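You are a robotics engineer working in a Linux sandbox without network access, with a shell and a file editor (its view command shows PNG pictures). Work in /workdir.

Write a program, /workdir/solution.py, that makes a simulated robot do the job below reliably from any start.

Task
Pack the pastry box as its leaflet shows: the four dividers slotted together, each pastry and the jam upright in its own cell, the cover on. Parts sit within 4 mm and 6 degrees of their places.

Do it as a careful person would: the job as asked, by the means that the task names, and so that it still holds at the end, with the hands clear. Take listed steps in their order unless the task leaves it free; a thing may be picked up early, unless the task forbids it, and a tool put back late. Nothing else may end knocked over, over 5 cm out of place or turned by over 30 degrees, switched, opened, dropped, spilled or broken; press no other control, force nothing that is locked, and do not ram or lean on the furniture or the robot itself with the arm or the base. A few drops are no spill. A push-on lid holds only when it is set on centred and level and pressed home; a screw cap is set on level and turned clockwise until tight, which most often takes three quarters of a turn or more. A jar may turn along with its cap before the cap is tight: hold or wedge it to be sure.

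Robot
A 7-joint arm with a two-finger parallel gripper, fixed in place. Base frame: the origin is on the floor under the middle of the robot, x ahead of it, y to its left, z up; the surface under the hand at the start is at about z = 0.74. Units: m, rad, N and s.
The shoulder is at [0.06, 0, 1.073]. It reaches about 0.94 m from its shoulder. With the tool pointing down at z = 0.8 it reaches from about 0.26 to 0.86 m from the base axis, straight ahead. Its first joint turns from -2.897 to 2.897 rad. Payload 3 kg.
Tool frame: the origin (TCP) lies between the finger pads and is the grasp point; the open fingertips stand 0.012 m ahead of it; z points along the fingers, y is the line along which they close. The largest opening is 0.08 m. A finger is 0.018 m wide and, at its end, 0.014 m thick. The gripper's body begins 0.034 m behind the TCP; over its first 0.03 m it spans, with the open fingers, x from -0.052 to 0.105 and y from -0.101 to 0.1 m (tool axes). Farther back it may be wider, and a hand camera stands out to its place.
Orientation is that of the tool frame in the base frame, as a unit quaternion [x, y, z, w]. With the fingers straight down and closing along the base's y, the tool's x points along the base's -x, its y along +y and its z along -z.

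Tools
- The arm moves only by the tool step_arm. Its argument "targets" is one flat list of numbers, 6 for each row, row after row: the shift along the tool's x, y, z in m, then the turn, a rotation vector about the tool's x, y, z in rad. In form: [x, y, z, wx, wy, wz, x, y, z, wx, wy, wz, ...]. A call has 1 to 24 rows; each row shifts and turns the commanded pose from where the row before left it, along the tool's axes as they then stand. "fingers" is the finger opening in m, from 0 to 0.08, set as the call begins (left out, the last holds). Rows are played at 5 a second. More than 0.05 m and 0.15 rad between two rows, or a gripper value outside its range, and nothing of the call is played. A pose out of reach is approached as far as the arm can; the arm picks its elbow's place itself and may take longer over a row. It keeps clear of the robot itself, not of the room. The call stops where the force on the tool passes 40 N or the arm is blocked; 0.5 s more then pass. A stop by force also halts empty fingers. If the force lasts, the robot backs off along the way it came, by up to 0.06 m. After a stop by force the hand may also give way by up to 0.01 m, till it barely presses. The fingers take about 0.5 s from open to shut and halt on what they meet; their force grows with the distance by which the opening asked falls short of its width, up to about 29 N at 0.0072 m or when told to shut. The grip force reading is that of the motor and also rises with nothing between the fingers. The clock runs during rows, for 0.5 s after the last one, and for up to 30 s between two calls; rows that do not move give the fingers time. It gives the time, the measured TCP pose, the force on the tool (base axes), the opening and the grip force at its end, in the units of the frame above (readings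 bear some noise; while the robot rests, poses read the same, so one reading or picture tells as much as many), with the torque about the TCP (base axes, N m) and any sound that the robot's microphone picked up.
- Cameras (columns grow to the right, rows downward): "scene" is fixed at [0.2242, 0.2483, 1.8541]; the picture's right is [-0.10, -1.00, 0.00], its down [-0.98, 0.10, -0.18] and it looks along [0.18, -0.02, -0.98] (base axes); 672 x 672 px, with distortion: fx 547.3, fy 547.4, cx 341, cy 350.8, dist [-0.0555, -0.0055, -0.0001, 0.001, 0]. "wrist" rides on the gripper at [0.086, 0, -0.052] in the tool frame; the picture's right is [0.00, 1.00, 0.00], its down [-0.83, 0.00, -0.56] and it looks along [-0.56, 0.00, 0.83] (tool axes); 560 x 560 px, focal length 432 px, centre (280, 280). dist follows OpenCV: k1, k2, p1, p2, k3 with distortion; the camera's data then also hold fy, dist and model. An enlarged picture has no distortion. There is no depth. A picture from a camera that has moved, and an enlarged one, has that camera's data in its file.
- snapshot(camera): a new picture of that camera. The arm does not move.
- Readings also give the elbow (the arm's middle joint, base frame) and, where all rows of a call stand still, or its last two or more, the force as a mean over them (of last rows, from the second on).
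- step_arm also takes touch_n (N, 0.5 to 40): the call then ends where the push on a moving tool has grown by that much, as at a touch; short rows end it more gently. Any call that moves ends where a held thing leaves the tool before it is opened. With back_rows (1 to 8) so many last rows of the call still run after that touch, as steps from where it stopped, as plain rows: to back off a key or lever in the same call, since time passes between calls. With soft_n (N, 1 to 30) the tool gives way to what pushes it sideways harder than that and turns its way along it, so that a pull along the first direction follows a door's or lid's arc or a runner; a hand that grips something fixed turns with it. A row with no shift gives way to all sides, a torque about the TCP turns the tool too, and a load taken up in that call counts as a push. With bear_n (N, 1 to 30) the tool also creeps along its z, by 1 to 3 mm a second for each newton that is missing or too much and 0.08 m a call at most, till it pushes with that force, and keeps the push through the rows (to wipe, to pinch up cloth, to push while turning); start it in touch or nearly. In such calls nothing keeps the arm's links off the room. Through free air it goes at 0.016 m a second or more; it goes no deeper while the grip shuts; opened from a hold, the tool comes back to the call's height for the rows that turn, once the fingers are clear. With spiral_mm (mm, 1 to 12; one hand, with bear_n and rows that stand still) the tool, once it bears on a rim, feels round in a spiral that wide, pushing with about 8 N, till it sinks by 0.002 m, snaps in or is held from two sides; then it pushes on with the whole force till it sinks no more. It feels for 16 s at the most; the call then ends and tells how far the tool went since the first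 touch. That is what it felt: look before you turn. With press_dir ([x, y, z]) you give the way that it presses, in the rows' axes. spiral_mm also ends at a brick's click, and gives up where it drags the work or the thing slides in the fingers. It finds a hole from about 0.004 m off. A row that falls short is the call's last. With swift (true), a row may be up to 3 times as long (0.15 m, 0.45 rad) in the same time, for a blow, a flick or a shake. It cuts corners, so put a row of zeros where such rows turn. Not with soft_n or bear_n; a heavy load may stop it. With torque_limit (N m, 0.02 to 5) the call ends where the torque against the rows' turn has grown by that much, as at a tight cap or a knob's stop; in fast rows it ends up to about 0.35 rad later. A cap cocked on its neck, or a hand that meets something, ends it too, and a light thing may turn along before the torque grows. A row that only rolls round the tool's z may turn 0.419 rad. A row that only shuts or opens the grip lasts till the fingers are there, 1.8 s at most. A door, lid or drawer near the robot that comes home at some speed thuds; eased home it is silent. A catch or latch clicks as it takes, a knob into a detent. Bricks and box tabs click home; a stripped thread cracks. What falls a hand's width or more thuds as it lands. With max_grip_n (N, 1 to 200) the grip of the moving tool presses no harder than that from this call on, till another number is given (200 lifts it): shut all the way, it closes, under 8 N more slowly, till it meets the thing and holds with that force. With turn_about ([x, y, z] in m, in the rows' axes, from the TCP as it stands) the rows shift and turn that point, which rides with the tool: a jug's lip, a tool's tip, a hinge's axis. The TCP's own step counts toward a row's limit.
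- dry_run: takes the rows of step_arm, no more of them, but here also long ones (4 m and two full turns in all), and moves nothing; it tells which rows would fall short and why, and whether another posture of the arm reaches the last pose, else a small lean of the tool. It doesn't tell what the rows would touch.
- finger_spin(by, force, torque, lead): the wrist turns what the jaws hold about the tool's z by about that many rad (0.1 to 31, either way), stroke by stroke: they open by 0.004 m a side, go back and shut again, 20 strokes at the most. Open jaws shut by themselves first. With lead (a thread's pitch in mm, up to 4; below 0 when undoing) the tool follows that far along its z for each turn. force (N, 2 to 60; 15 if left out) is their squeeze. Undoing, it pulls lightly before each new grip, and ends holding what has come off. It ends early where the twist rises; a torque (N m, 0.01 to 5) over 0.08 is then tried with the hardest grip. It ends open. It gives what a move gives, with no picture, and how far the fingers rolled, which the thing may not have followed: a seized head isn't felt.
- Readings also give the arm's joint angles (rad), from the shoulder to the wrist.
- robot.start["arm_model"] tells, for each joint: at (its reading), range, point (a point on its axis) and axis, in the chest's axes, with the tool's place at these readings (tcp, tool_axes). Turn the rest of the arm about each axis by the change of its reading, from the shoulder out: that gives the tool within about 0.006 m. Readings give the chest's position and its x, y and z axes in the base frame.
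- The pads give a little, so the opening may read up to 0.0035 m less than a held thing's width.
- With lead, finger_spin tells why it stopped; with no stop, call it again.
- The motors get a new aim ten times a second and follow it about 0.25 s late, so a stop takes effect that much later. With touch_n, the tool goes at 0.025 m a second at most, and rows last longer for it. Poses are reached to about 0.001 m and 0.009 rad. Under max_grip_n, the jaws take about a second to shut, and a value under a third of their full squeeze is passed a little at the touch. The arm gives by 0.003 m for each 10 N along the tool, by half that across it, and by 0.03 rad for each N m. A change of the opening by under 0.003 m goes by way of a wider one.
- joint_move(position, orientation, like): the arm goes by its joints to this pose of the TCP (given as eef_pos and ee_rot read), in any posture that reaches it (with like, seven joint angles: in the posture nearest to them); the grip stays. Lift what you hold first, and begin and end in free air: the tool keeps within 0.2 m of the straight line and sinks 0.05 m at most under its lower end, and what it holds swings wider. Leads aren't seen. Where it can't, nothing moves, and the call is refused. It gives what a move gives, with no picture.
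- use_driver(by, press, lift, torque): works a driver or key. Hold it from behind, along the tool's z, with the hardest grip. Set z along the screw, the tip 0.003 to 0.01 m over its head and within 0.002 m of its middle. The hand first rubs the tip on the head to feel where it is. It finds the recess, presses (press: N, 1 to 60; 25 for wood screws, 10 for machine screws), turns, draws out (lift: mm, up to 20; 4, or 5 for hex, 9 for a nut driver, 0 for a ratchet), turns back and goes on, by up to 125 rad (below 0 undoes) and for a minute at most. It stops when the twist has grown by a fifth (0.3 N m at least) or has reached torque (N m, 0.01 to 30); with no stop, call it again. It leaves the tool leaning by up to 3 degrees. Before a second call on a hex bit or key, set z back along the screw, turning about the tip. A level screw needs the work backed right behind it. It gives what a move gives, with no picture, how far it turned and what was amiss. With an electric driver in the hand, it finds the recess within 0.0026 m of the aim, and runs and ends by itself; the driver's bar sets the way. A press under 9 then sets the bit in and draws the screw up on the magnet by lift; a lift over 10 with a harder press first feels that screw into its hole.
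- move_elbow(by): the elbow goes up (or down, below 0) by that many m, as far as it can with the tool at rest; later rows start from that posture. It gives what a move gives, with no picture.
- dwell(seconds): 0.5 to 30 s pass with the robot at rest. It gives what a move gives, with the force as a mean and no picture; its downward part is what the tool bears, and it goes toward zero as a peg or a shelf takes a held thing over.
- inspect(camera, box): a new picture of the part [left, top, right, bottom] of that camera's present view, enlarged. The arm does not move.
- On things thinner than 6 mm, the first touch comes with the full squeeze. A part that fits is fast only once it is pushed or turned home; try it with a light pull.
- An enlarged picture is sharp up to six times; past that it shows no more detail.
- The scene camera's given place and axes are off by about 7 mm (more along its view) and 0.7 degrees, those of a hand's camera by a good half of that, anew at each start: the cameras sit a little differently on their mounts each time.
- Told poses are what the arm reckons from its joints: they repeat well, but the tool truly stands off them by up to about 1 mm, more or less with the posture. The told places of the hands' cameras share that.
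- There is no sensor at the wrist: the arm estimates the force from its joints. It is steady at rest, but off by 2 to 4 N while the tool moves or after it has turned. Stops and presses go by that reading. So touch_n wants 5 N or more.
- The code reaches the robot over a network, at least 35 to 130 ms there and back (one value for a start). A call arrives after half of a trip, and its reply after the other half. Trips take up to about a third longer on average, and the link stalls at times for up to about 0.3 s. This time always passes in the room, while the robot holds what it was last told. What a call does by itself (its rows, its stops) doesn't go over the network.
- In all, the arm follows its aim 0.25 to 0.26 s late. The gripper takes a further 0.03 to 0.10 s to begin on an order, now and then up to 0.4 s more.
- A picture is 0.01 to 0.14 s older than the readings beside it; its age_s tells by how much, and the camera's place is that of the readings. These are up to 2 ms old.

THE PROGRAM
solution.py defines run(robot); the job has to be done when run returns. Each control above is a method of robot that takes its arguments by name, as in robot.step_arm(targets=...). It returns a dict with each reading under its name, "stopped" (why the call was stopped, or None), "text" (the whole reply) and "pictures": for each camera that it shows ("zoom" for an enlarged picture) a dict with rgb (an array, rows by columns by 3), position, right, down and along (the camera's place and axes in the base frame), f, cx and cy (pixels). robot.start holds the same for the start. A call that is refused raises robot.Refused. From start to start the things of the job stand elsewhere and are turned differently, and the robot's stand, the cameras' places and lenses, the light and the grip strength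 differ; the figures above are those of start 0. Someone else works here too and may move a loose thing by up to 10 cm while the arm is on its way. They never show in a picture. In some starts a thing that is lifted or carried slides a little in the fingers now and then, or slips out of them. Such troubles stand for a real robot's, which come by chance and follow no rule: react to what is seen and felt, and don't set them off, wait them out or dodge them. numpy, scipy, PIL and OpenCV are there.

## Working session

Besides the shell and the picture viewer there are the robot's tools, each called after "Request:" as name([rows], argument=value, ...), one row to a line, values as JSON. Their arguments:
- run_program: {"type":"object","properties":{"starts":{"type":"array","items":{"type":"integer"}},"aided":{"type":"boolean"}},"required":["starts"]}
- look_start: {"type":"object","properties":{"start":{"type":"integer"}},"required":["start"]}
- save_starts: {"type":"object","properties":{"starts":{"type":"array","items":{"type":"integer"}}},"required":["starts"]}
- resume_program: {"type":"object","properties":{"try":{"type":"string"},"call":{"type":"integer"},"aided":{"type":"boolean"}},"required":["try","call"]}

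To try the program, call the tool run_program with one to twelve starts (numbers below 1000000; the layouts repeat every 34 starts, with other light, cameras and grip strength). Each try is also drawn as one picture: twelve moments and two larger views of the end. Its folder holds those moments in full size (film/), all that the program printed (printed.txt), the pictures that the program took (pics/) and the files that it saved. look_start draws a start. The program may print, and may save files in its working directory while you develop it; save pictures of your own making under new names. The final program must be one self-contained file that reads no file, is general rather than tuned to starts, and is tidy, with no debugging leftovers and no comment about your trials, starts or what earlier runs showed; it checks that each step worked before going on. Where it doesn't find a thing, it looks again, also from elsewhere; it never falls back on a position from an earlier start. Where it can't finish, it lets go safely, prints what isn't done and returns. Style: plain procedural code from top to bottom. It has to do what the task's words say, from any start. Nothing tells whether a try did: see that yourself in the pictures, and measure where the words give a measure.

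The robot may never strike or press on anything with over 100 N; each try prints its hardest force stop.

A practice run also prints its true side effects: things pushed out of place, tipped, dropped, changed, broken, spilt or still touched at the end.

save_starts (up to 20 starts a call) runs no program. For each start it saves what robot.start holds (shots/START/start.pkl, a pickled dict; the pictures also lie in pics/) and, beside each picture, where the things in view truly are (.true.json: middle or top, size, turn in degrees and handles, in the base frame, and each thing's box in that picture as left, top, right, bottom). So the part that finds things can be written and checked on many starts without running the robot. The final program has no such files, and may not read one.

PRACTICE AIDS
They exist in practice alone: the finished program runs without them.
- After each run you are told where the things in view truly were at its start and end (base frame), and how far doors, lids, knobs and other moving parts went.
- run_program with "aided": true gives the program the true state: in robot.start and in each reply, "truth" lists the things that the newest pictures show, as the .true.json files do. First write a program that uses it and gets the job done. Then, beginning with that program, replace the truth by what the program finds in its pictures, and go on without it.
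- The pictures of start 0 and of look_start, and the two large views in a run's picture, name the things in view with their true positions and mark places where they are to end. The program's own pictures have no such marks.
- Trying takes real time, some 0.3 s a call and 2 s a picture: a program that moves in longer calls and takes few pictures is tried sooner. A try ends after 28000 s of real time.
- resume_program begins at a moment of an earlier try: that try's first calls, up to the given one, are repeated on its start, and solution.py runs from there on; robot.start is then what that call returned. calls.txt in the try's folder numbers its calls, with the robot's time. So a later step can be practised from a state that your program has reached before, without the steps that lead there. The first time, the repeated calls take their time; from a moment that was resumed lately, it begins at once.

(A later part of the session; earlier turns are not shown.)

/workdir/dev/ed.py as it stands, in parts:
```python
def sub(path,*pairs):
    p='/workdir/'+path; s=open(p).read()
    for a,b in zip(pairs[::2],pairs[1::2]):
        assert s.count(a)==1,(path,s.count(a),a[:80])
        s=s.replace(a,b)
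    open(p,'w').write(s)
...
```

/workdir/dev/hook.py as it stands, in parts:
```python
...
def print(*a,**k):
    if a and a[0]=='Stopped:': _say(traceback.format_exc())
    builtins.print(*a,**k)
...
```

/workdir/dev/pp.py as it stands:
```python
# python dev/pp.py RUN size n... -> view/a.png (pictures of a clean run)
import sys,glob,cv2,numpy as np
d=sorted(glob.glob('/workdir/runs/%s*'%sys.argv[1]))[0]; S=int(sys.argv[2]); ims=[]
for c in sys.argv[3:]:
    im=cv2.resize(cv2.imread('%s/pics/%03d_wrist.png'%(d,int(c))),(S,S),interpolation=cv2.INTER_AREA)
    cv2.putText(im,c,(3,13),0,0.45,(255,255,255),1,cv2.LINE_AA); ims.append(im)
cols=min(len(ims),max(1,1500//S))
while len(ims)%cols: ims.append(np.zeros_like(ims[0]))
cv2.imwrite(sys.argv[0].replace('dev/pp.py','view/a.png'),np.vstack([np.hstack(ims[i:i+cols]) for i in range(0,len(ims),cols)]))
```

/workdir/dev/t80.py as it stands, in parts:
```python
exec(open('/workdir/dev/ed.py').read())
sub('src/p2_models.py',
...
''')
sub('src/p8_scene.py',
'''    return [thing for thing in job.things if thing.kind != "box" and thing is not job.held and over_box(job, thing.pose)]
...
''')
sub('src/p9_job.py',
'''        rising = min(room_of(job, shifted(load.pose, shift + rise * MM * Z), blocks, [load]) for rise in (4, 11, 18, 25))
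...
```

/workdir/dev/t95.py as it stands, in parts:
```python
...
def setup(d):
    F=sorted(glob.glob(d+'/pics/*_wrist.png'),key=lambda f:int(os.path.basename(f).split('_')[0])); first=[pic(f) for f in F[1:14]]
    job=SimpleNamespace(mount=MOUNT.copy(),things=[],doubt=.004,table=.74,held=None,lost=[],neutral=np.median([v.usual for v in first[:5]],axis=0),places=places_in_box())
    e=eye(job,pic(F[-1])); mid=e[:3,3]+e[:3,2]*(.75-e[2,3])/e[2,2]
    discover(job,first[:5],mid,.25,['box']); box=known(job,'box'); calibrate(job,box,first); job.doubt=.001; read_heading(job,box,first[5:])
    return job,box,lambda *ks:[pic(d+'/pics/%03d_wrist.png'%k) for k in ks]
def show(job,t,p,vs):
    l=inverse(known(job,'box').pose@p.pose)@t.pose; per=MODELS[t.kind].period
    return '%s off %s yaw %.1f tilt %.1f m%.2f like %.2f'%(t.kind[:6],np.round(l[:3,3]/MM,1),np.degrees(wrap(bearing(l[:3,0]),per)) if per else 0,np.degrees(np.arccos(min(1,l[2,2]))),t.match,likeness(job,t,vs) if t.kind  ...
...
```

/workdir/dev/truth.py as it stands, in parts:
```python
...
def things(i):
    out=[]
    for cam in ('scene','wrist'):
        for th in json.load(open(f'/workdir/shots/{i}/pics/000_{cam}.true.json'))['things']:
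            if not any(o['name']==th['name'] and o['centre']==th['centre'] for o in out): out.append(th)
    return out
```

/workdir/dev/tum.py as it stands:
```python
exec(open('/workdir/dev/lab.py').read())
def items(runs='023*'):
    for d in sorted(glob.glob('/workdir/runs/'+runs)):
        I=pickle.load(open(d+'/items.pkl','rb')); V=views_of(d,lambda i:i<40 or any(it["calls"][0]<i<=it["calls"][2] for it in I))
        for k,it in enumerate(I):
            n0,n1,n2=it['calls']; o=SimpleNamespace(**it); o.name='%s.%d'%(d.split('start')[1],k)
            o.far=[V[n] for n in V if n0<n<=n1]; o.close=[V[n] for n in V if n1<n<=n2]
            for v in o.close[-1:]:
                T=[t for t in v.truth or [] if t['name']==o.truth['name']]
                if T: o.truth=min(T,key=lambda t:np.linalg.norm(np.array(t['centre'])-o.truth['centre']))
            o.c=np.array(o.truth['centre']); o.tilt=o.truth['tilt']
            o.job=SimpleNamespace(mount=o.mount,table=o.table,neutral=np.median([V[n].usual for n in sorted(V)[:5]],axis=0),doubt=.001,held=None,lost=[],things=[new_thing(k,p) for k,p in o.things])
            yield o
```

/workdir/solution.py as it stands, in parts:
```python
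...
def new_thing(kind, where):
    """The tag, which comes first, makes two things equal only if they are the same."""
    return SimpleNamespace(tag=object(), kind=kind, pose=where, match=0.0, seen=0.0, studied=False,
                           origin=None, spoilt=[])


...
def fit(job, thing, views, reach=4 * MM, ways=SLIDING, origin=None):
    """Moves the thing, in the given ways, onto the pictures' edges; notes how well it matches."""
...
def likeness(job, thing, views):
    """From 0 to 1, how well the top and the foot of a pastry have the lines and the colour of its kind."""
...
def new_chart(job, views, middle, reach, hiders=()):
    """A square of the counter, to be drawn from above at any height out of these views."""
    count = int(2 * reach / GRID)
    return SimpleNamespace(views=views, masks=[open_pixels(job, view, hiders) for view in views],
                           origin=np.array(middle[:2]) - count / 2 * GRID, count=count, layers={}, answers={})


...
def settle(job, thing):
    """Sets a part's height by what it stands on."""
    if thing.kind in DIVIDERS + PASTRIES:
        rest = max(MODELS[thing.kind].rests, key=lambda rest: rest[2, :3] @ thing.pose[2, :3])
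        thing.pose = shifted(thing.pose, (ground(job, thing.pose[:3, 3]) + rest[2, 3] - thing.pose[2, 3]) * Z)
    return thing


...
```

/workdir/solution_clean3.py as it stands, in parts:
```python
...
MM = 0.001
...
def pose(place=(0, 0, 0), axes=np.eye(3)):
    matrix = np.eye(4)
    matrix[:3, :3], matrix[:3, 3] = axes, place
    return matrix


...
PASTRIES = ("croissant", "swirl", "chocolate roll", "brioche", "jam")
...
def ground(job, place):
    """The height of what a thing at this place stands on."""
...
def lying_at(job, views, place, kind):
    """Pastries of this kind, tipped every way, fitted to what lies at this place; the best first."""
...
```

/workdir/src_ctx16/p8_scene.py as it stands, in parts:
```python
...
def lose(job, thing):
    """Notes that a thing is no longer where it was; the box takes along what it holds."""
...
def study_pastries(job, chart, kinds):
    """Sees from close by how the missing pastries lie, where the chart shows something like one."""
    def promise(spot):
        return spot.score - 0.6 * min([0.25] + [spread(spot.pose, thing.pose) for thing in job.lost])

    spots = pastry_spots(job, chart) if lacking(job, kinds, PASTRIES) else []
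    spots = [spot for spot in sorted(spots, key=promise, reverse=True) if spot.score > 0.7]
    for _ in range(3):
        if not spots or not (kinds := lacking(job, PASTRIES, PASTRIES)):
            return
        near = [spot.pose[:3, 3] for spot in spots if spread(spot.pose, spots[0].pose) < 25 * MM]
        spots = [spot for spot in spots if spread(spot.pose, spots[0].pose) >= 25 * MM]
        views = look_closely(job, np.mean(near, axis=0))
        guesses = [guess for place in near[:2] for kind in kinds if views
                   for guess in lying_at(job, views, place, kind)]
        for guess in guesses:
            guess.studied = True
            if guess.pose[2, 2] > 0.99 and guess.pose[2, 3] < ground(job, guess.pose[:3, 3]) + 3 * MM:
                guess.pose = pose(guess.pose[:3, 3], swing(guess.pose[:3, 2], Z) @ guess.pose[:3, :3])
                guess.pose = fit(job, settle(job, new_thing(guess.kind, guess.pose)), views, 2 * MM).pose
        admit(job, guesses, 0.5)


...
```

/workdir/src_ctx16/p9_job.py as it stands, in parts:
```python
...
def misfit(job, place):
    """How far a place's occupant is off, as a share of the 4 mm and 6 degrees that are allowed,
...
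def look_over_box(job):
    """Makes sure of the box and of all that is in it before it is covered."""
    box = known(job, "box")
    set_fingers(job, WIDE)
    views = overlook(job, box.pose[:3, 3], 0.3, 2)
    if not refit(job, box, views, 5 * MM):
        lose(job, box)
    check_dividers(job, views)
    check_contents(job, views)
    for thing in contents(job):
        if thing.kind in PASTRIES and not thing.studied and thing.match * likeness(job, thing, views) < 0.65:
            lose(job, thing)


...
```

```bash
cd /workdir && ls -d runs/*/items.pkl | sed 's/runs.//; s/.items.pkl//' | tr '\n' ' '; cat > dev/t97.py <<'EOF'
exec(open('/workdir/dev/tum.py').read())
H={'chocolate roll':15.5,'swirl':15,'croissant':16,'brioche':19.5,'jam':21}
for o in items(sys.argv[1]):
    if o.kind not in PASTRIES or not o.close or o.tilt>60: continue
    job=o.job; G=lying_at(job,o.close,o.c,o.kind)
    U=[g for g in G if g.pose[2,2]>.99 and g.pose[2,3]<ground(job,g.pose[:3,3])+3*MM]; O=[g for g in G if not any(g is u for u in U)]
    s=lambda L:'m%.2f t%3.0f'%(L[0].match,np.degrees(np.arccos(np.clip(L[0].pose[2,2],-1,1)))) if L else '-'
    print("%-5s %s %3d %s"%(o.name,o.kind[:5],o.tilt,"box" if ground(job,o.c)>job.table+.0025 else ""),'upright',s(U),'other',s(O),flush=True)
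EOF
(timeout 280 python dev/t97.py '023*' > /tmp/a0.txt 2>&1 & timeout 280 python dev/t97.py '02[4-7]*' > /tmp/a1.txt 2>&1; wait); cat /tmp/a0.txt; tail -n 30 /tmp/a1.txt
```

```text
023_start0 023_start16 023_start18 023_start21 023_start22 023_start27 028_start0 028_start1 028_start12 028_start14 028_start18 028_start2 028_start20 028_start24 028_start29 028_start4 028_start7 028_start9 0.9   brioc   0  upright m0.83 t  1 other -
0.11  swirl   0  upright m0.88 t  0 other -
16.9  brioc   0  upright m0.81 t  2 other -
21.0  brioc   0  upright m0.79 t  1 other -
21.3  brioc   0 box upright m0.72 t  3 other m0.55 t 28
22.3  brioc   0  upright m0.80 t  2 other -
22.8  brioc   0  upright m0.82 t  2 other -
27.0  brioc   0 box upright m0.83 t  1 other -
27.5  brioc   0  upright m0.79 t  1 other -
Traceback (most recent call last):
  File "/workdir/dev/t97.py", line 3, in <module>
    for o in items(sys.argv[1]):
             ~~~~~^^^^^^^^^^^^^
  File "<string>", line 4, in items
FileNotFoundError: [Errno 2] No such file or directory: '/workdir/runs/024_start10/items.pkl'
```

```bash
cd /workdir && sed -i 's/or o.tilt>60/or o.tilt<=60/' dev/t97.py && (timeout 500 python dev/t97.py '023_start[01]*' > /tmp/a0.txt 2>&1 & timeout 500 python dev/t97.py '023_start2*' > /tmp/a1.txt 2>&1; wait); cat /tmp/a0.txt /tmp/a1.txt | grep -v "upright -"; cat /tmp/a0.txt /tmp/a1.txt | wc -l
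```

```text
0.0   choco  83 box upright m0.33 t  2 other m0.79 t 83
0.1   jam  91  upright m0.07 t  2 other m0.76 t 89
0.2   brioc  75  upright m0.39 t  1 other m0.70 t 71
0.3   brioc 125 box upright m0.51 t  5 other m0.58 t122
0.4   crois  98  upright m0.36 t  3 other m0.63 t101
0.6   crois 130 box upright m0.43 t  2 other m0.61 t126
0.8   jam 180  upright m0.19 t  2 other m0.85 t180
0.10  crois 113  upright m0.31 t  2 other m0.61 t115
16.0  brioc 123 box upright m0.54 t  2 other m0.61 t122
16.2  crois  98  upright m0.34 t  4 other m0.64 t 99
16.6  brioc  74  upright m0.42 t  5 other m0.71 t 72
16.8  crois  88  upright m0.41 t  4 other m0.62 t 85
18.0  choco  95 box upright m0.33 t  1 other m0.74 t 93
18.2  choco  74  upright m0.31 t  2 other m0.78 t 72
18.4  brioc  74  upright m0.43 t  6 other m0.72 t 71
18.6  crois  98 box upright m0.48 t  1 other m0.55 t 53
18.7  crois 130  upright m0.35 t  3 other m0.64 t126
18.9  swirl  90  upright m0.09 t  1 other m0.66 t 92
21.1  crois  98  upright m0.35 t  3 other m0.62 t102
21.6  crois 129  upright m0.36 t  2 other m0.61 t132
21.8  crois 112  upright m0.32 t  3 other m0.71 t115
21.10 choco  95  upright m0.30 t  3 other m0.77 t 93
22.1  swirl  90  upright m0.07 t  2 other m0.69 t 89
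22.2  crois 135 box upright m0.38 t  2 other m0.69 t144
22.5  brioc  74  upright m0.40 t  4 other m0.74 t 70
22.7  swirl  89  upright m0.07 t  1 other m0.79 t 89
27.1  crois  88  upright m0.35 t  3 other m0.60 t 85
27.2  brioc 123  upright m0.40 t  1 other m0.68 t127
27.3  swirl  90  upright m0.12 t  1 other m0.66 t 91
54
```

```bash
cd /workdir && python - <<'EOF'
exec(open('dev/ed.py').read())
sub('src/p9_job.py','''        if thing.kind in PASTRIES and not thing.studied and thing.match * likeness(job, thing, views) < 0.65:
            lose(job, thing)
''','''        if (thing.kind in PASTRIES and not thing.studied
                and all(thing.match * likeness(job, thing, [view]) < 0.65 for view in views)):
            lose(job, thing)
''')
sub('src/p8_scene.py','''                guess.pose = fit(job, settle(job, new_thing(guess.kind, guess.pose)), views, 2 * MM).pose
''','''                guess.pose = fit(job, settle(job, new_thing(guess.kind, guess.pose)), views, 2 * MM).pose
                guess.match += 0.03
''','''    """Sees from close by how the missing pastries lie, where the chart shows something like one."""
''','''    """Sees from close by how the missing pastries lie, where the chart shows something like one.
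    In doubt, one is taken to stand on its foot."""
''')
EOF
cat > dev/t98.py <<'EOF'
import sys; sys.argv.append('x')
exec(open('/workdir/dev/t95.py').read())
job,box,G=setup('/workdir/runs/041_start17004'); vs=G(428,431); P=job.places[:-1]
fit(job,box,vs,12*MM); T=[new_thing(p.kind,box.pose@p.pose) for p in P]; job.things+=T
for t in T: fit(job,t,vs,(5 if t.kind in PASTRIES else 2)*MM)
overlook=lambda *a,**k: vs; set_fingers=lambda *a: None
look_over_box(job); print('lost',[t.kind for t in job.lost])
lose(job,T[6]); look_closely=lambda *a: G(439,441,446,448)
study_pastries(job,new_chart(job,G(434,437),T[6].pose[:3,3],.25),['chocolate roll']); print(show(job,job.things[-1],P[6],vs),misfit(job,P[6]))
EOF
timeout 400 python dev/t98.py; python dev/build.py; python dev/unused.py; grep -c '.\{121,\}' solution.py; cp solution.py solution_clean4.py; rm -rf src_ctx16; cp -r src src_ctx16
```

```text
lost []
chocol off [ 0.3 -0.2  0. ] yaw 1.1 tilt 0.0 m0.78 like 0.64 0.18617163783044188
2277 lines
unused func run
unused field tag 351
unused field None 1421
0
```

Request:
run_program(starts=[20402,20403,20404,20411,20413,20417,20422,20423,20424,20425,20426,20430])

```text
start 20402: the program ran to its end; ended at 744 s after 392 calls; force stops 0; side effects: none; picture: runs/042_start20402/film.png
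truly, at the start (base frame, m): pastry box middle [0.427, 0.41, 0.752], turned -44.0 degrees; long divider middle [0.293, 0.647, 0.752], turned -45.0 degrees; short divider middle [0.336, 0.689, 0.752], turned -45.0 degrees; long divider middle [0.428, 0.67, 0.75], turned -45.0 degrees; short divider middle [0.357, 0.711, 0.752], turned -45.0 degrees; mini chocolate roll middle [0.241, 0.383, 0.755], turned 60.0 degrees; mini cinnamon swirl middle [0.506, 0.211, 0.756], turned -100.0 degrees; mini croissant middle [0.574, 0.173, 0.757], turned -9.0 degrees; mini brioche middle [0.585, 0.468, 0.759], turned 62.0 degrees; mini jam pot middle [0.614, 0.106, 0.762], turned -45.0 degrees; mini brioche middle [0.474, 0.113, 0.759], turned -76.0 degrees; mini croissant middle [0.599, 0.015, 0.756], turned -75.0 degrees; mini cinnamon swirl middle [0.757, 0.115, 0.755], turned -81.0 degrees; mini chocolate roll middle [0.581, 0.285, 0.757], turned -122.0 degrees; box cover middle [0.166, 0.562, 0.779], turned 116.0 degrees; leaflet middle [0.605, 0.677, 0.873], turned -49.0 degrees
truly, at the end (base frame, m): pastry box middle [0.428, 0.411, 0.752], turned -44.0 degrees; box cover middle [0.428, 0.411, 0.782], turned -44.0 degrees; leaflet middle [0.605, 0.677, 0.873], turned -49.0 degrees; pastry pan middle [0.617, 0.211, 0.753], turned -45.0 degrees
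The box is packed.

start 20403: the program ran to its end; ended at 813 s after 436 calls; force stops 0; side effects: none; picture: runs/042_start20403/film.png
truly, at the start (base frame, m): pastry box middle [0.407, 0.383, 0.752], turned -47.0 degrees; long divider middle [0.251, 0.566, 0.75], turned -47.0 degrees; short divider middle [0.336, 0.619, 0.752], turned -45.0 degrees; long divider middle [0.315, 0.598, 0.752], turned -45.0 degrees; short divider middle [0.357, 0.64, 0.752], turned -45.0 degrees; mini chocolate roll middle [0.67, -0.015, 0.755], turned 105.0 degrees; mini cinnamon swirl middle [0.565, 0.318, 0.755], turned -7.0 degrees; mini croissant middle [0.821, 0.286, 0.756], turned 143.0 degrees; mini brioche middle [0.719, 0.165, 0.761], turned -118.0 degrees; mini jam pot middle [0.593, 0.226, 0.762], turned 102.0 degrees; mini brioche middle [0.768, 0.061, 0.759], turned -112.0 degrees; mini croissant middle [0.587, -0.056, 0.756], turned -86.0 degrees; mini cinnamon swirl middle [0.377, 0.189, 0.755], turned -75.0 degrees; mini chocolate roll middle [0.53, 0.456, 0.755], turned 28.0 degrees; box cover middle [0.153, 0.483, 0.779], turned -37.0 degrees; pastry pan middle [0.617, 0.14, 0.753], turned -45.0 degrees
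truly, at the end (base frame, m): pastry box middle [0.408, 0.383, 0.752], turned -47.0 degrees; box cover middle [0.409, 0.383, 0.782], turned -47.0 degrees; leaflet middle [0.67, 0.544, 0.873], turned -44.0 degrees; pastry pan middle [0.616, 0.14, 0.753], turned -45.0 degrees
The box is packed.

start 20404: the program ran to its end; ended at 797 s after 411 calls; force stops 0; side effects: none; picture: runs/042_start20404/film.png
truly, at the start (base frame, m): pastry box middle [0.239, 0.438, 0.752], turned 72.0 degrees; long divider middle [0.114, 0.719, 0.75], turned -43.0 degrees; short divider middle [0.194, 0.76, 0.752], turned -45.0 degrees; long divider middle [0.173, 0.739, 0.752], turned -45.0 degrees; short divider middle [0.216, 0.781, 0.752], turned -45.0 degrees; mini chocolate roll middle [0.291, 0.21, 0.755], turned 177.0 degrees; mini cinnamon swirl middle [0.358, 0.281, 0.756], turned -4.0 degrees; mini croissant middle [0.507, 0.112, 0.756], turned -36.0 degrees; mini brioche middle [0.392, 0.136, 0.759], turned 162.0 degrees; mini jam pot middle [0.662, 0.388, 0.761], turned -171.0 degrees; mini brioche middle [0.437, 0.076, 0.759], turned 140.0 degrees; mini croissant middle [0.523, 0.373, 0.757], turned -62.0 degrees; mini cinnamon swirl middle [0.507, 0.257, 0.756], turned -177.0 degrees; mini chocolate roll middle [0.479, 0.488, 0.755], turned 53.0 degrees; box cover middle [-0.021, 0.663, 0.779], turned 46.0 degrees; pastry pan middle [0.475, 0.281, 0.753], turned -45.0 degrees
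truly, at the end (base frame, m): pastry box middle [0.239, 0.44, 0.752], turned 72.0 degrees; box cover middle [0.239, 0.44, 0.782], turned 71.0 degrees; pastry pan middle [0.475, 0.281, 0.753], turned -45.0 degrees; leaflet middle [0.515, 0.674, 0.873], turned -41.0 degrees
The box is packed.

start 20411: the program ran to its end; ended at 1245 s after 608 calls; force stops 0; side effects: none; picture: runs/042_start20411/film.png
truly, at the start (base frame, m): pastry box middle [0.26, 0.585, 0.752], turned -146.0 degrees; long divider middle [0.152, 0.788, 0.752], turned -45.0 degrees; short divider middle [0.194, 0.831, 0.752], turned -45.0 degrees; long divider middle [0.173, 0.81, 0.752], turned -45.0 degrees; short divider middle [0.216, 0.852, 0.752], turned -45.0 degrees; mini chocolate roll middle [0.452, 0.546, 0.755], turned -73.0 degrees; mini cinnamon swirl middle [0.715, 0.417, 0.755], turned 50.0 degrees; mini croissant middle [0.505, 0.169, 0.756], turned -140.0 degrees; mini brioche middle [0.453, 0.272, 0.761], turned -15.0 degrees; mini jam pot middle [0.607, 0.272, 0.761], turned 8.0 degrees; mini brioche middle [0.526, 0.301, 0.761], turned -65.0 degrees; mini croissant middle [0.621, 0.431, 0.756], turned -34.0 degrees; mini cinnamon swirl middle [0.384, 0.197, 0.755], turned -7.0 degrees; mini chocolate roll middle [0.58, 0.355, 0.757], turned -37.0 degrees; box cover middle [-0.005, 0.723, 0.779], turned -155.0 degrees; pastry pan middle [0.475, 0.352, 0.753], turned -45.0 degrees
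truly, at the end (base frame, m): pastry box middle [0.261, 0.585, 0.752], turned -146.0 degrees; box cover middle [0.261, 0.585, 0.782], turned -146.0 degrees; leaflet middle [0.558, 0.698, 0.873], turned -44.0 degrees; pastry pan middle [0.475, 0.352, 0.753], turned -45.0 degrees
The box is packed.

start 20413: the program ran to its end; ended at 730 s after 391 calls; force stops 0; side effects: none; picture: runs/042_start20413/film.png
truly, at the start (base frame, m): pastry box middle [0.52, 0.364, 0.752], turned -33.0 degrees; long divider middle [0.335, 0.576, 0.75], turned -46.0 degrees; short divider middle [0.407, 0.619, 0.752], turned -45.0 degrees; long divider middle [0.37, 0.613, 0.752], turned -45.0 degrees; short divider middle [0.428, 0.64, 0.752], turned -45.0 degrees; mini chocolate roll middle [0.646, 0.086, 0.757], turned -54.0 degrees; mini cinnamon swirl middle [0.323, 0.323, 0.755], turned 105.0 degrees; mini croissant middle [0.866, 0.251, 0.756], turned 133.0 degrees; mini brioche middle [0.519, 0.075, 0.759], turned 177.0 degrees; mini jam pot middle [0.788, 0.161, 0.762], turned -155.0 degrees; mini brioche middle [0.672, 0.155, 0.761], turned -51.0 degrees; mini croissant middle [0.458, 0.204, 0.756], turned -34.0 degrees; mini cinnamon swirl middle [0.914, 0.183, 0.755], turned 43.0 degrees; mini chocolate roll middle [0.726, 0.244, 0.757], turned 148.0 degrees; box cover middle [0.236, 0.499, 0.779], turned -59.0 degrees; pastry pan middle [0.687, 0.14, 0.753], turned -45.0 degrees
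truly, at the end (base frame, m): pastry box middle [0.52, 0.364, 0.752], turned -33.0 degrees; box cover middle [0.521, 0.364, 0.782], turned -33.0 degrees; leaflet middle [0.719, 0.561, 0.873], turned -47.0 degrees; pastry pan middle [0.687, 0.14, 0.753], turned -45.0 degrees
The box is packed.

start 20417: the program ran to its end; ended at 703 s after 391 calls; force stops 0; side effects: none; picture: runs/042_start20417/film.png
truly, at the start (base frame, m): pastry box middle [0.57, 0.477, 0.752], turned -20.0 degrees; long divider middle [0.4, 0.682, 0.752], turned -45.0 degrees; short divider middle [0.442, 0.725, 0.752], turned -45.0 degrees; long divider middle [0.421, 0.704, 0.752], turned -45.0 degrees; short divider middle [0.463, 0.746, 0.752], turned -45.0 degrees; mini chocolate roll middle [0.618, 0.243, 0.757], turned -38.0 degrees; mini cinnamon swirl middle [0.433, 0.372, 0.755], turned 36.0 degrees; mini croissant middle [0.725, 0.351, 0.757], turned -41.0 degrees; mini brioche middle [0.713, 0.249, 0.761], turned -35.0 degrees; mini jam pot middle [0.698, 0.045, 0.761], turned 113.0 degrees; mini brioche middle [0.615, 0.118, 0.759], turned 114.0 degrees; mini croissant middle [0.869, 0.337, 0.756], turned 40.0 degrees; mini cinnamon swirl middle [0.818, 0.138, 0.755], turned -157.0 degrees; mini chocolate roll middle [0.513, 0.232, 0.755], turned 31.0 degrees; box cover middle [0.274, 0.591, 0.779], turned 115.0 degrees
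truly, at the end (base frame, m): pastry box middle [0.571, 0.477, 0.752], turned -20.0 degrees; box cover middle [0.57, 0.477, 0.782], turned -20.0 degrees; leaflet middle [0.833, 0.586, 0.873], turned -44.0 degrees; pastry pan middle [0.723, 0.246, 0.753], turned -45.0 degrees
The box is packed.

start 20422: the program ran to its end; ended at 776 s after 402 calls; force stops 0; side effects: none; picture: runs/042_start20422/film.png
truly, at the start (base frame, m): pastry box middle [0.431, 0.481, 0.752], turned -45.0 degrees; long divider middle [0.293, 0.691, 0.75], turned -45.0 degrees; short divider middle [0.336, 0.76, 0.752], turned -45.0 degrees; long divider middle [0.315, 0.739, 0.752], turned -45.0 degrees; short divider middle [0.357, 0.781, 0.752], turned -45.0 degrees; mini chocolate roll middle [0.599, 0.501, 0.755], turned 37.0 degrees; mini cinnamon swirl middle [0.761, 0.356, 0.755], turned 94.0 degrees; mini croissant middle [0.598, 0.331, 0.757], turned -40.0 degrees; mini brioche middle [0.499, 0.601, 0.759], turned -140.0 degrees; mini jam pot middle [0.424, 0.273, 0.761], turned 4.0 degrees; mini brioche middle [0.369, 0.333, 0.759], turned 175.0 degrees; mini croissant middle [0.644, 0.191, 0.757], turned 101.0 degrees; mini cinnamon swirl middle [0.557, 0.26, 0.756], turned 175.0 degrees; mini chocolate roll middle [0.817, 0.413, 0.755], turned 128.0 degrees; box cover middle [0.18, 0.612, 0.779], turned 117.0 degrees; pastry pan middle [0.596, 0.226, 0.753], turned -44.0 degrees
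truly, at the end (base frame, m): pastry box middle [0.431, 0.481, 0.752], turned -45.0 degrees; box cover middle [0.431, 0.481, 0.782], turned -45.0 degrees; leaflet middle [0.641, 0.715, 0.873], turned -39.0 degrees; pastry pan middle [0.596, 0.226, 0.753], turned -44.0 degrees
The box is packed.

start 20423: the program ran to its end; ended at 1083 s after 540 calls; force stops 0; side effects: none; picture: runs/042_start20423/film.png
truly, at the start (base frame, m): pastry box middle [0.396, 0.359, 0.752], turned -146.0 degrees; long divider middle [0.271, 0.623, 0.742], turned -40.0 degrees; short divider middle [0.371, 0.654, 0.752], turned -45.0 degrees; long divider middle [0.315, 0.667, 0.752], turned -48.0 degrees; short divider middle [0.392, 0.675, 0.752], turned -45.0 degrees; mini chocolate roll middle [0.617, -0.021, 0.755], turned -22.0 degrees; mini cinnamon swirl middle [0.601, 0.226, 0.756], turned -54.0 degrees; mini croissant middle [0.449, 0.146, 0.756], turned 93.0 degrees; mini brioche middle [0.673, 0.421, 0.759], turned -2.0 degrees; mini jam pot middle [0.709, 0.121, 0.762], turned 156.0 degrees; mini brioche middle [0.742, 0.302, 0.759], turned -60.0 degrees; mini croissant middle [0.537, 0.166, 0.757], turned -51.0 degrees; mini cinnamon swirl middle [0.539, 0.449, 0.755], turned -139.0 degrees; mini chocolate roll middle [0.88, 0.258, 0.755], turned 174.0 degrees; box cover middle [0.171, 0.502, 0.779], turned -45.0 degrees; pastry pan middle [0.652, 0.175, 0.753], turned -45.0 degrees
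truly, at the end (base frame, m): pastry box middle [0.396, 0.359, 0.752], turned -146.0 degrees; box cover middle [0.397, 0.359, 0.782], turned -146.0 degrees; pastry pan middle [0.652, 0.175, 0.753], turned -45.0 degrees; leaflet middle [0.702, 0.595, 0.873], turned -45.0 degrees
The box is packed.

start 20424: the program ran to its end; ended at 942 s after 490 calls; force stops 0; side effects: none; picture: runs/042_start20424/film.png
truly, at the start (base frame, m): pastry box middle [0.519, 0.32, 0.752], turned -130.0 degrees; long divider middle [0.368, 0.573, 0.752], turned -45.0 degrees; short divider middle [0.407, 0.619, 0.752], turned -45.0 degrees; long divider middle [0.385, 0.598, 0.752], turned -45.0 degrees; short divider middle [0.428, 0.64, 0.752], turned -45.0 degrees; mini chocolate roll middle [0.704, 0.154, 0.757], turned -137.0 degrees; mini cinnamon swirl middle [0.786, 0.17, 0.756], turned -84.0 degrees; mini croissant middle [0.691, 0.267, 0.757], turned -123.0 degrees; mini brioche middle [0.45, 0.144, 0.759], turned -59.0 degrees; mini jam pot middle [0.718, 0.072, 0.762], turned -98.0 degrees; mini brioche middle [0.912, 0.249, 0.759], turned 46.0 degrees; mini croissant middle [0.827, 0.058, 0.756], turned 64.0 degrees; mini cinnamon swirl middle [0.771, 0.004, 0.755], turned 149.0 degrees; mini chocolate roll middle [0.611, -0.025, 0.755], turned 157.0 degrees; box cover middle [0.285, 0.445, 0.779], turned -73.0 degrees; crank handle middle [0.233, 0.75, 0.75], turned 45.0 degrees
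truly, at the end (base frame, m): box cover middle [0.517, 0.321, 0.782], turned -130.0 degrees; pastry pan middle [0.687, 0.14, 0.753], turned -45.0 degrees; leaflet middle [0.7, 0.59, 0.873], turned -39.0 degrees
The box is packed.

start 20425: the program ran to its end; ended at 779 s after 399 calls; force stops 0; side effects: none; picture: runs/042_start20425/film.png
truly, at the start (base frame, m): pastry box middle [0.519, 0.485, 0.752], turned 55.0 degrees; long divider middle [0.33, 0.651, 0.75], turned -46.0 degrees; short divider middle [0.407, 0.689, 0.752], turned -45.0 degrees; long divider middle [0.385, 0.668, 0.752], turned -45.0 degrees; short divider middle [0.428, 0.711, 0.752], turned -45.0 degrees; mini chocolate roll middle [0.526, 0.136, 0.755], turned 54.0 degrees; mini cinnamon swirl middle [0.554, 0.302, 0.755], turned 41.0 degrees; mini croissant middle [0.391, 0.339, 0.756], turned 154.0 degrees; mini brioche middle [0.64, 0.127, 0.761], turned 75.0 degrees; mini jam pot middle [0.893, 0.239, 0.761], turned -55.0 degrees; mini brioche middle [0.795, 0.227, 0.761], turned 139.0 degrees; mini croissant middle [0.455, 0.286, 0.756], turned 24.0 degrees; mini cinnamon swirl middle [0.687, 0.211, 0.756], turned 5.0 degrees; mini chocolate roll middle [0.689, 0.017, 0.755], turned 15.0 degrees; box cover middle [0.252, 0.549, 0.779], turned -41.0 degrees; pastry pan middle [0.687, 0.211, 0.753], turned -45.0 degrees
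truly, at the end (base frame, m): pastry box middle [0.518, 0.485, 0.752], turned 55.0 degrees; box cover middle [0.518, 0.485, 0.782], turned 55.0 degrees; leaflet middle [0.805, 0.539, 0.873], turned -42.0 degrees; pastry pan middle [0.687, 0.211, 0.753], turned -45.0 degrees
The box is packed.

start 20426: the program ran to its end; ended at 829 s after 427 calls; force stops 0; side effects: none; picture: runs/042_start20426/film.png
truly, at the start (base frame, m): pastry box middle [0.327, 0.463, 0.752], turned 111.0 degrees; long divider middle [0.346, 0.665, 0.752], turned -45.0 degrees; short divider middle [0.336, 0.76, 0.752], turned -45.0 degrees; long divider middle [0.282, 0.77, 0.752], turned -49.0 degrees; short divider middle [0.357, 0.781, 0.752], turned -45.0 degrees; mini chocolate roll middle [0.512, 0.279, 0.757], turned -38.0 degrees; mini cinnamon swirl middle [0.473, 0.205, 0.755], turned -33.0 degrees; mini croissant middle [0.593, 0.075, 0.756], turned -125.0 degrees; mini brioche middle [0.399, 0.276, 0.759], turned -169.0 degrees; mini jam pot middle [0.74, 0.206, 0.761], turned 0.0 degrees; mini brioche middle [0.506, 0.596, 0.759], turned -92.0 degrees; mini croissant middle [0.763, 0.427, 0.756], turned 44.0 degrees; mini cinnamon swirl middle [0.611, 0.382, 0.756], turned 68.0 degrees; mini chocolate roll middle [0.718, 0.315, 0.757], turned 70.0 degrees; box cover middle [0.134, 0.644, 0.779], turned 135.0 degrees; feed shelf middle [0.03, 0.779, 0.75], turned 45.0 degrees
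truly, at the end (base frame, m): pastry box middle [0.327, 0.463, 0.752], turned 111.0 degrees; box cover middle [0.327, 0.464, 0.782], turned 112.0 degrees; pastry pan middle [0.617, 0.281, 0.753], turned -45.0 degrees; leaflet middle [0.657, 0.714, 0.873], turned -53.0 degrees
The box is packed.

start 20430: the program ran to its end; ended at 754 s after 406 calls; force stops 0; side effects: none; picture: runs/042_start20430/film.png
truly, at the start (base frame, m): pastry box middle [0.52, 0.358, 0.752], turned -141.0 degrees; long divider middle [0.354, 0.549, 0.75], turned -49.0 degrees; short divider middle [0.442, 0.583, 0.752], turned -45.0 degrees; long divider middle [0.421, 0.562, 0.752], turned -45.0 degrees; short divider middle [0.463, 0.605, 0.752], turned -45.0 degrees; mini chocolate roll middle [0.502, 0.149, 0.755], turned -155.0 degrees; mini cinnamon swirl middle [0.631, -0.048, 0.755], turned -48.0 degrees; mini croissant middle [0.697, 0.008, 0.757], turned 137.0 degrees; mini brioche middle [0.428, 0.193, 0.759], turned 102.0 degrees; mini jam pot middle [0.909, 0.174, 0.761], turned 43.0 degrees; mini brioche middle [0.794, -0.028, 0.759], turned 63.0 degrees; mini croissant middle [0.745, 0.169, 0.757], turned 69.0 degrees; mini cinnamon swirl middle [0.676, 0.294, 0.755], turned -173.0 degrees; mini chocolate roll middle [0.694, 0.112, 0.757], turned -107.0 degrees; box cover middle [0.263, 0.445, 0.779], turned -133.0 degrees
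truly, at the end (base frame, m): pastry box middle [0.519, 0.36, 0.752], turned -141.0 degrees; box cover middle [0.52, 0.36, 0.782], turned -141.0 degrees; leaflet middle [0.775, 0.448, 0.873], turned -49.0 degrees; pastry pan middle [0.723, 0.105, 0.753], turned -45.0 degrees
The box is packed.
```

```bash
cd /workdir; timeout 560 python dev/verify.py 042
```

```text
042_start20402 ['410', '407'] worst 1.6 mm (chocolate roll), 3.3 deg (croissant), match 0.76 (swirl)
042_start20403 ['458', '455'] worst 1.4 mm (short divider), 1.8 deg (croissant), match 0.76 (swirl)
042_start20404 ['430', '426'] worst 2.4 mm (croissant), 0.9 deg (croissant), match 0.77 (long divider)
042_start20411 ['635', '632'] worst 1.5 mm (brioche), 1.0 deg (chocolate roll), match 0.80 (croissant)
042_start20413 ['411', '407'] worst 1.8 mm (chocolate roll), 3.0 deg (croissant), match 0.73 (long divider)
042_start20417 ['405', '401'] worst 1.9 mm (short divider), 1.2 deg (croissant), match 0.72 (short divider)
042_start20422 ['419', '416'] worst 1.4 mm (short divider), 0.8 deg (chocolate roll), match 0.73 (long divider)
042_start20423 ['557', '554'] worst 3.0 mm (swirl), 1.0 deg (chocolate roll), match 0.71 (short divider)
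042_start20424 ['505', '502'] worst 2.0 mm (croissant), 3.7 deg (croissant), match 0.69 (swirl)
042_start20425 ['416', '409'] worst 1.6 mm (croissant), 2.8 deg (croissant), match 0.75 (long divider)
042_start20426 ['445', '442'] worst 1.8 mm (chocolate roll), 2.1 deg (chocolate roll), match 0.76 (long divider)
042_start20430 ['423', '417'] worst 1.9 mm (long divider), 1.2 deg (croissant), match 0.73 (long divider)
```

View /workdir/view/a.png

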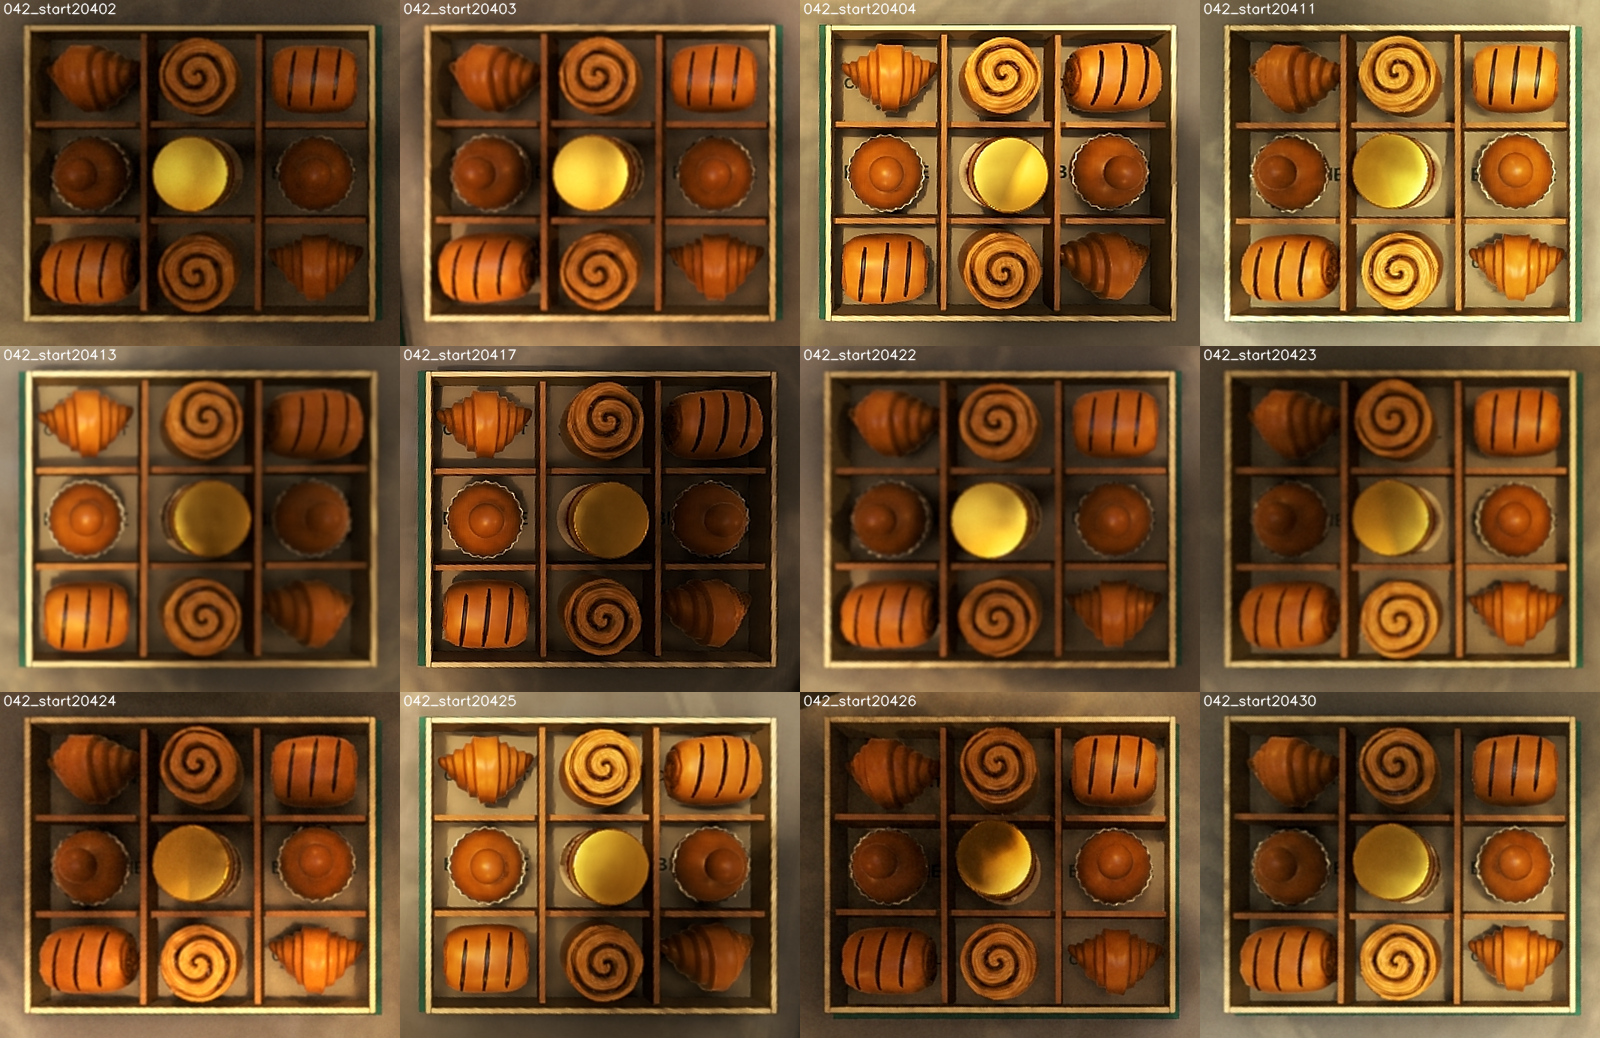

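```bash
cd /workdir && for s in 20411 20424 20423; do K=$(ls runs/042_start$s/pics | grep wrist.png | sed 's/_wrist.png//' | awk '$1>45' | tr '\n' ' '); echo $s $(echo $K | wc -w); python dev/pp.py 042_start$s 107 $K; cp view/a.png view/s$s.png; done
```

```text
20411 152
20424 116
20423 125
```

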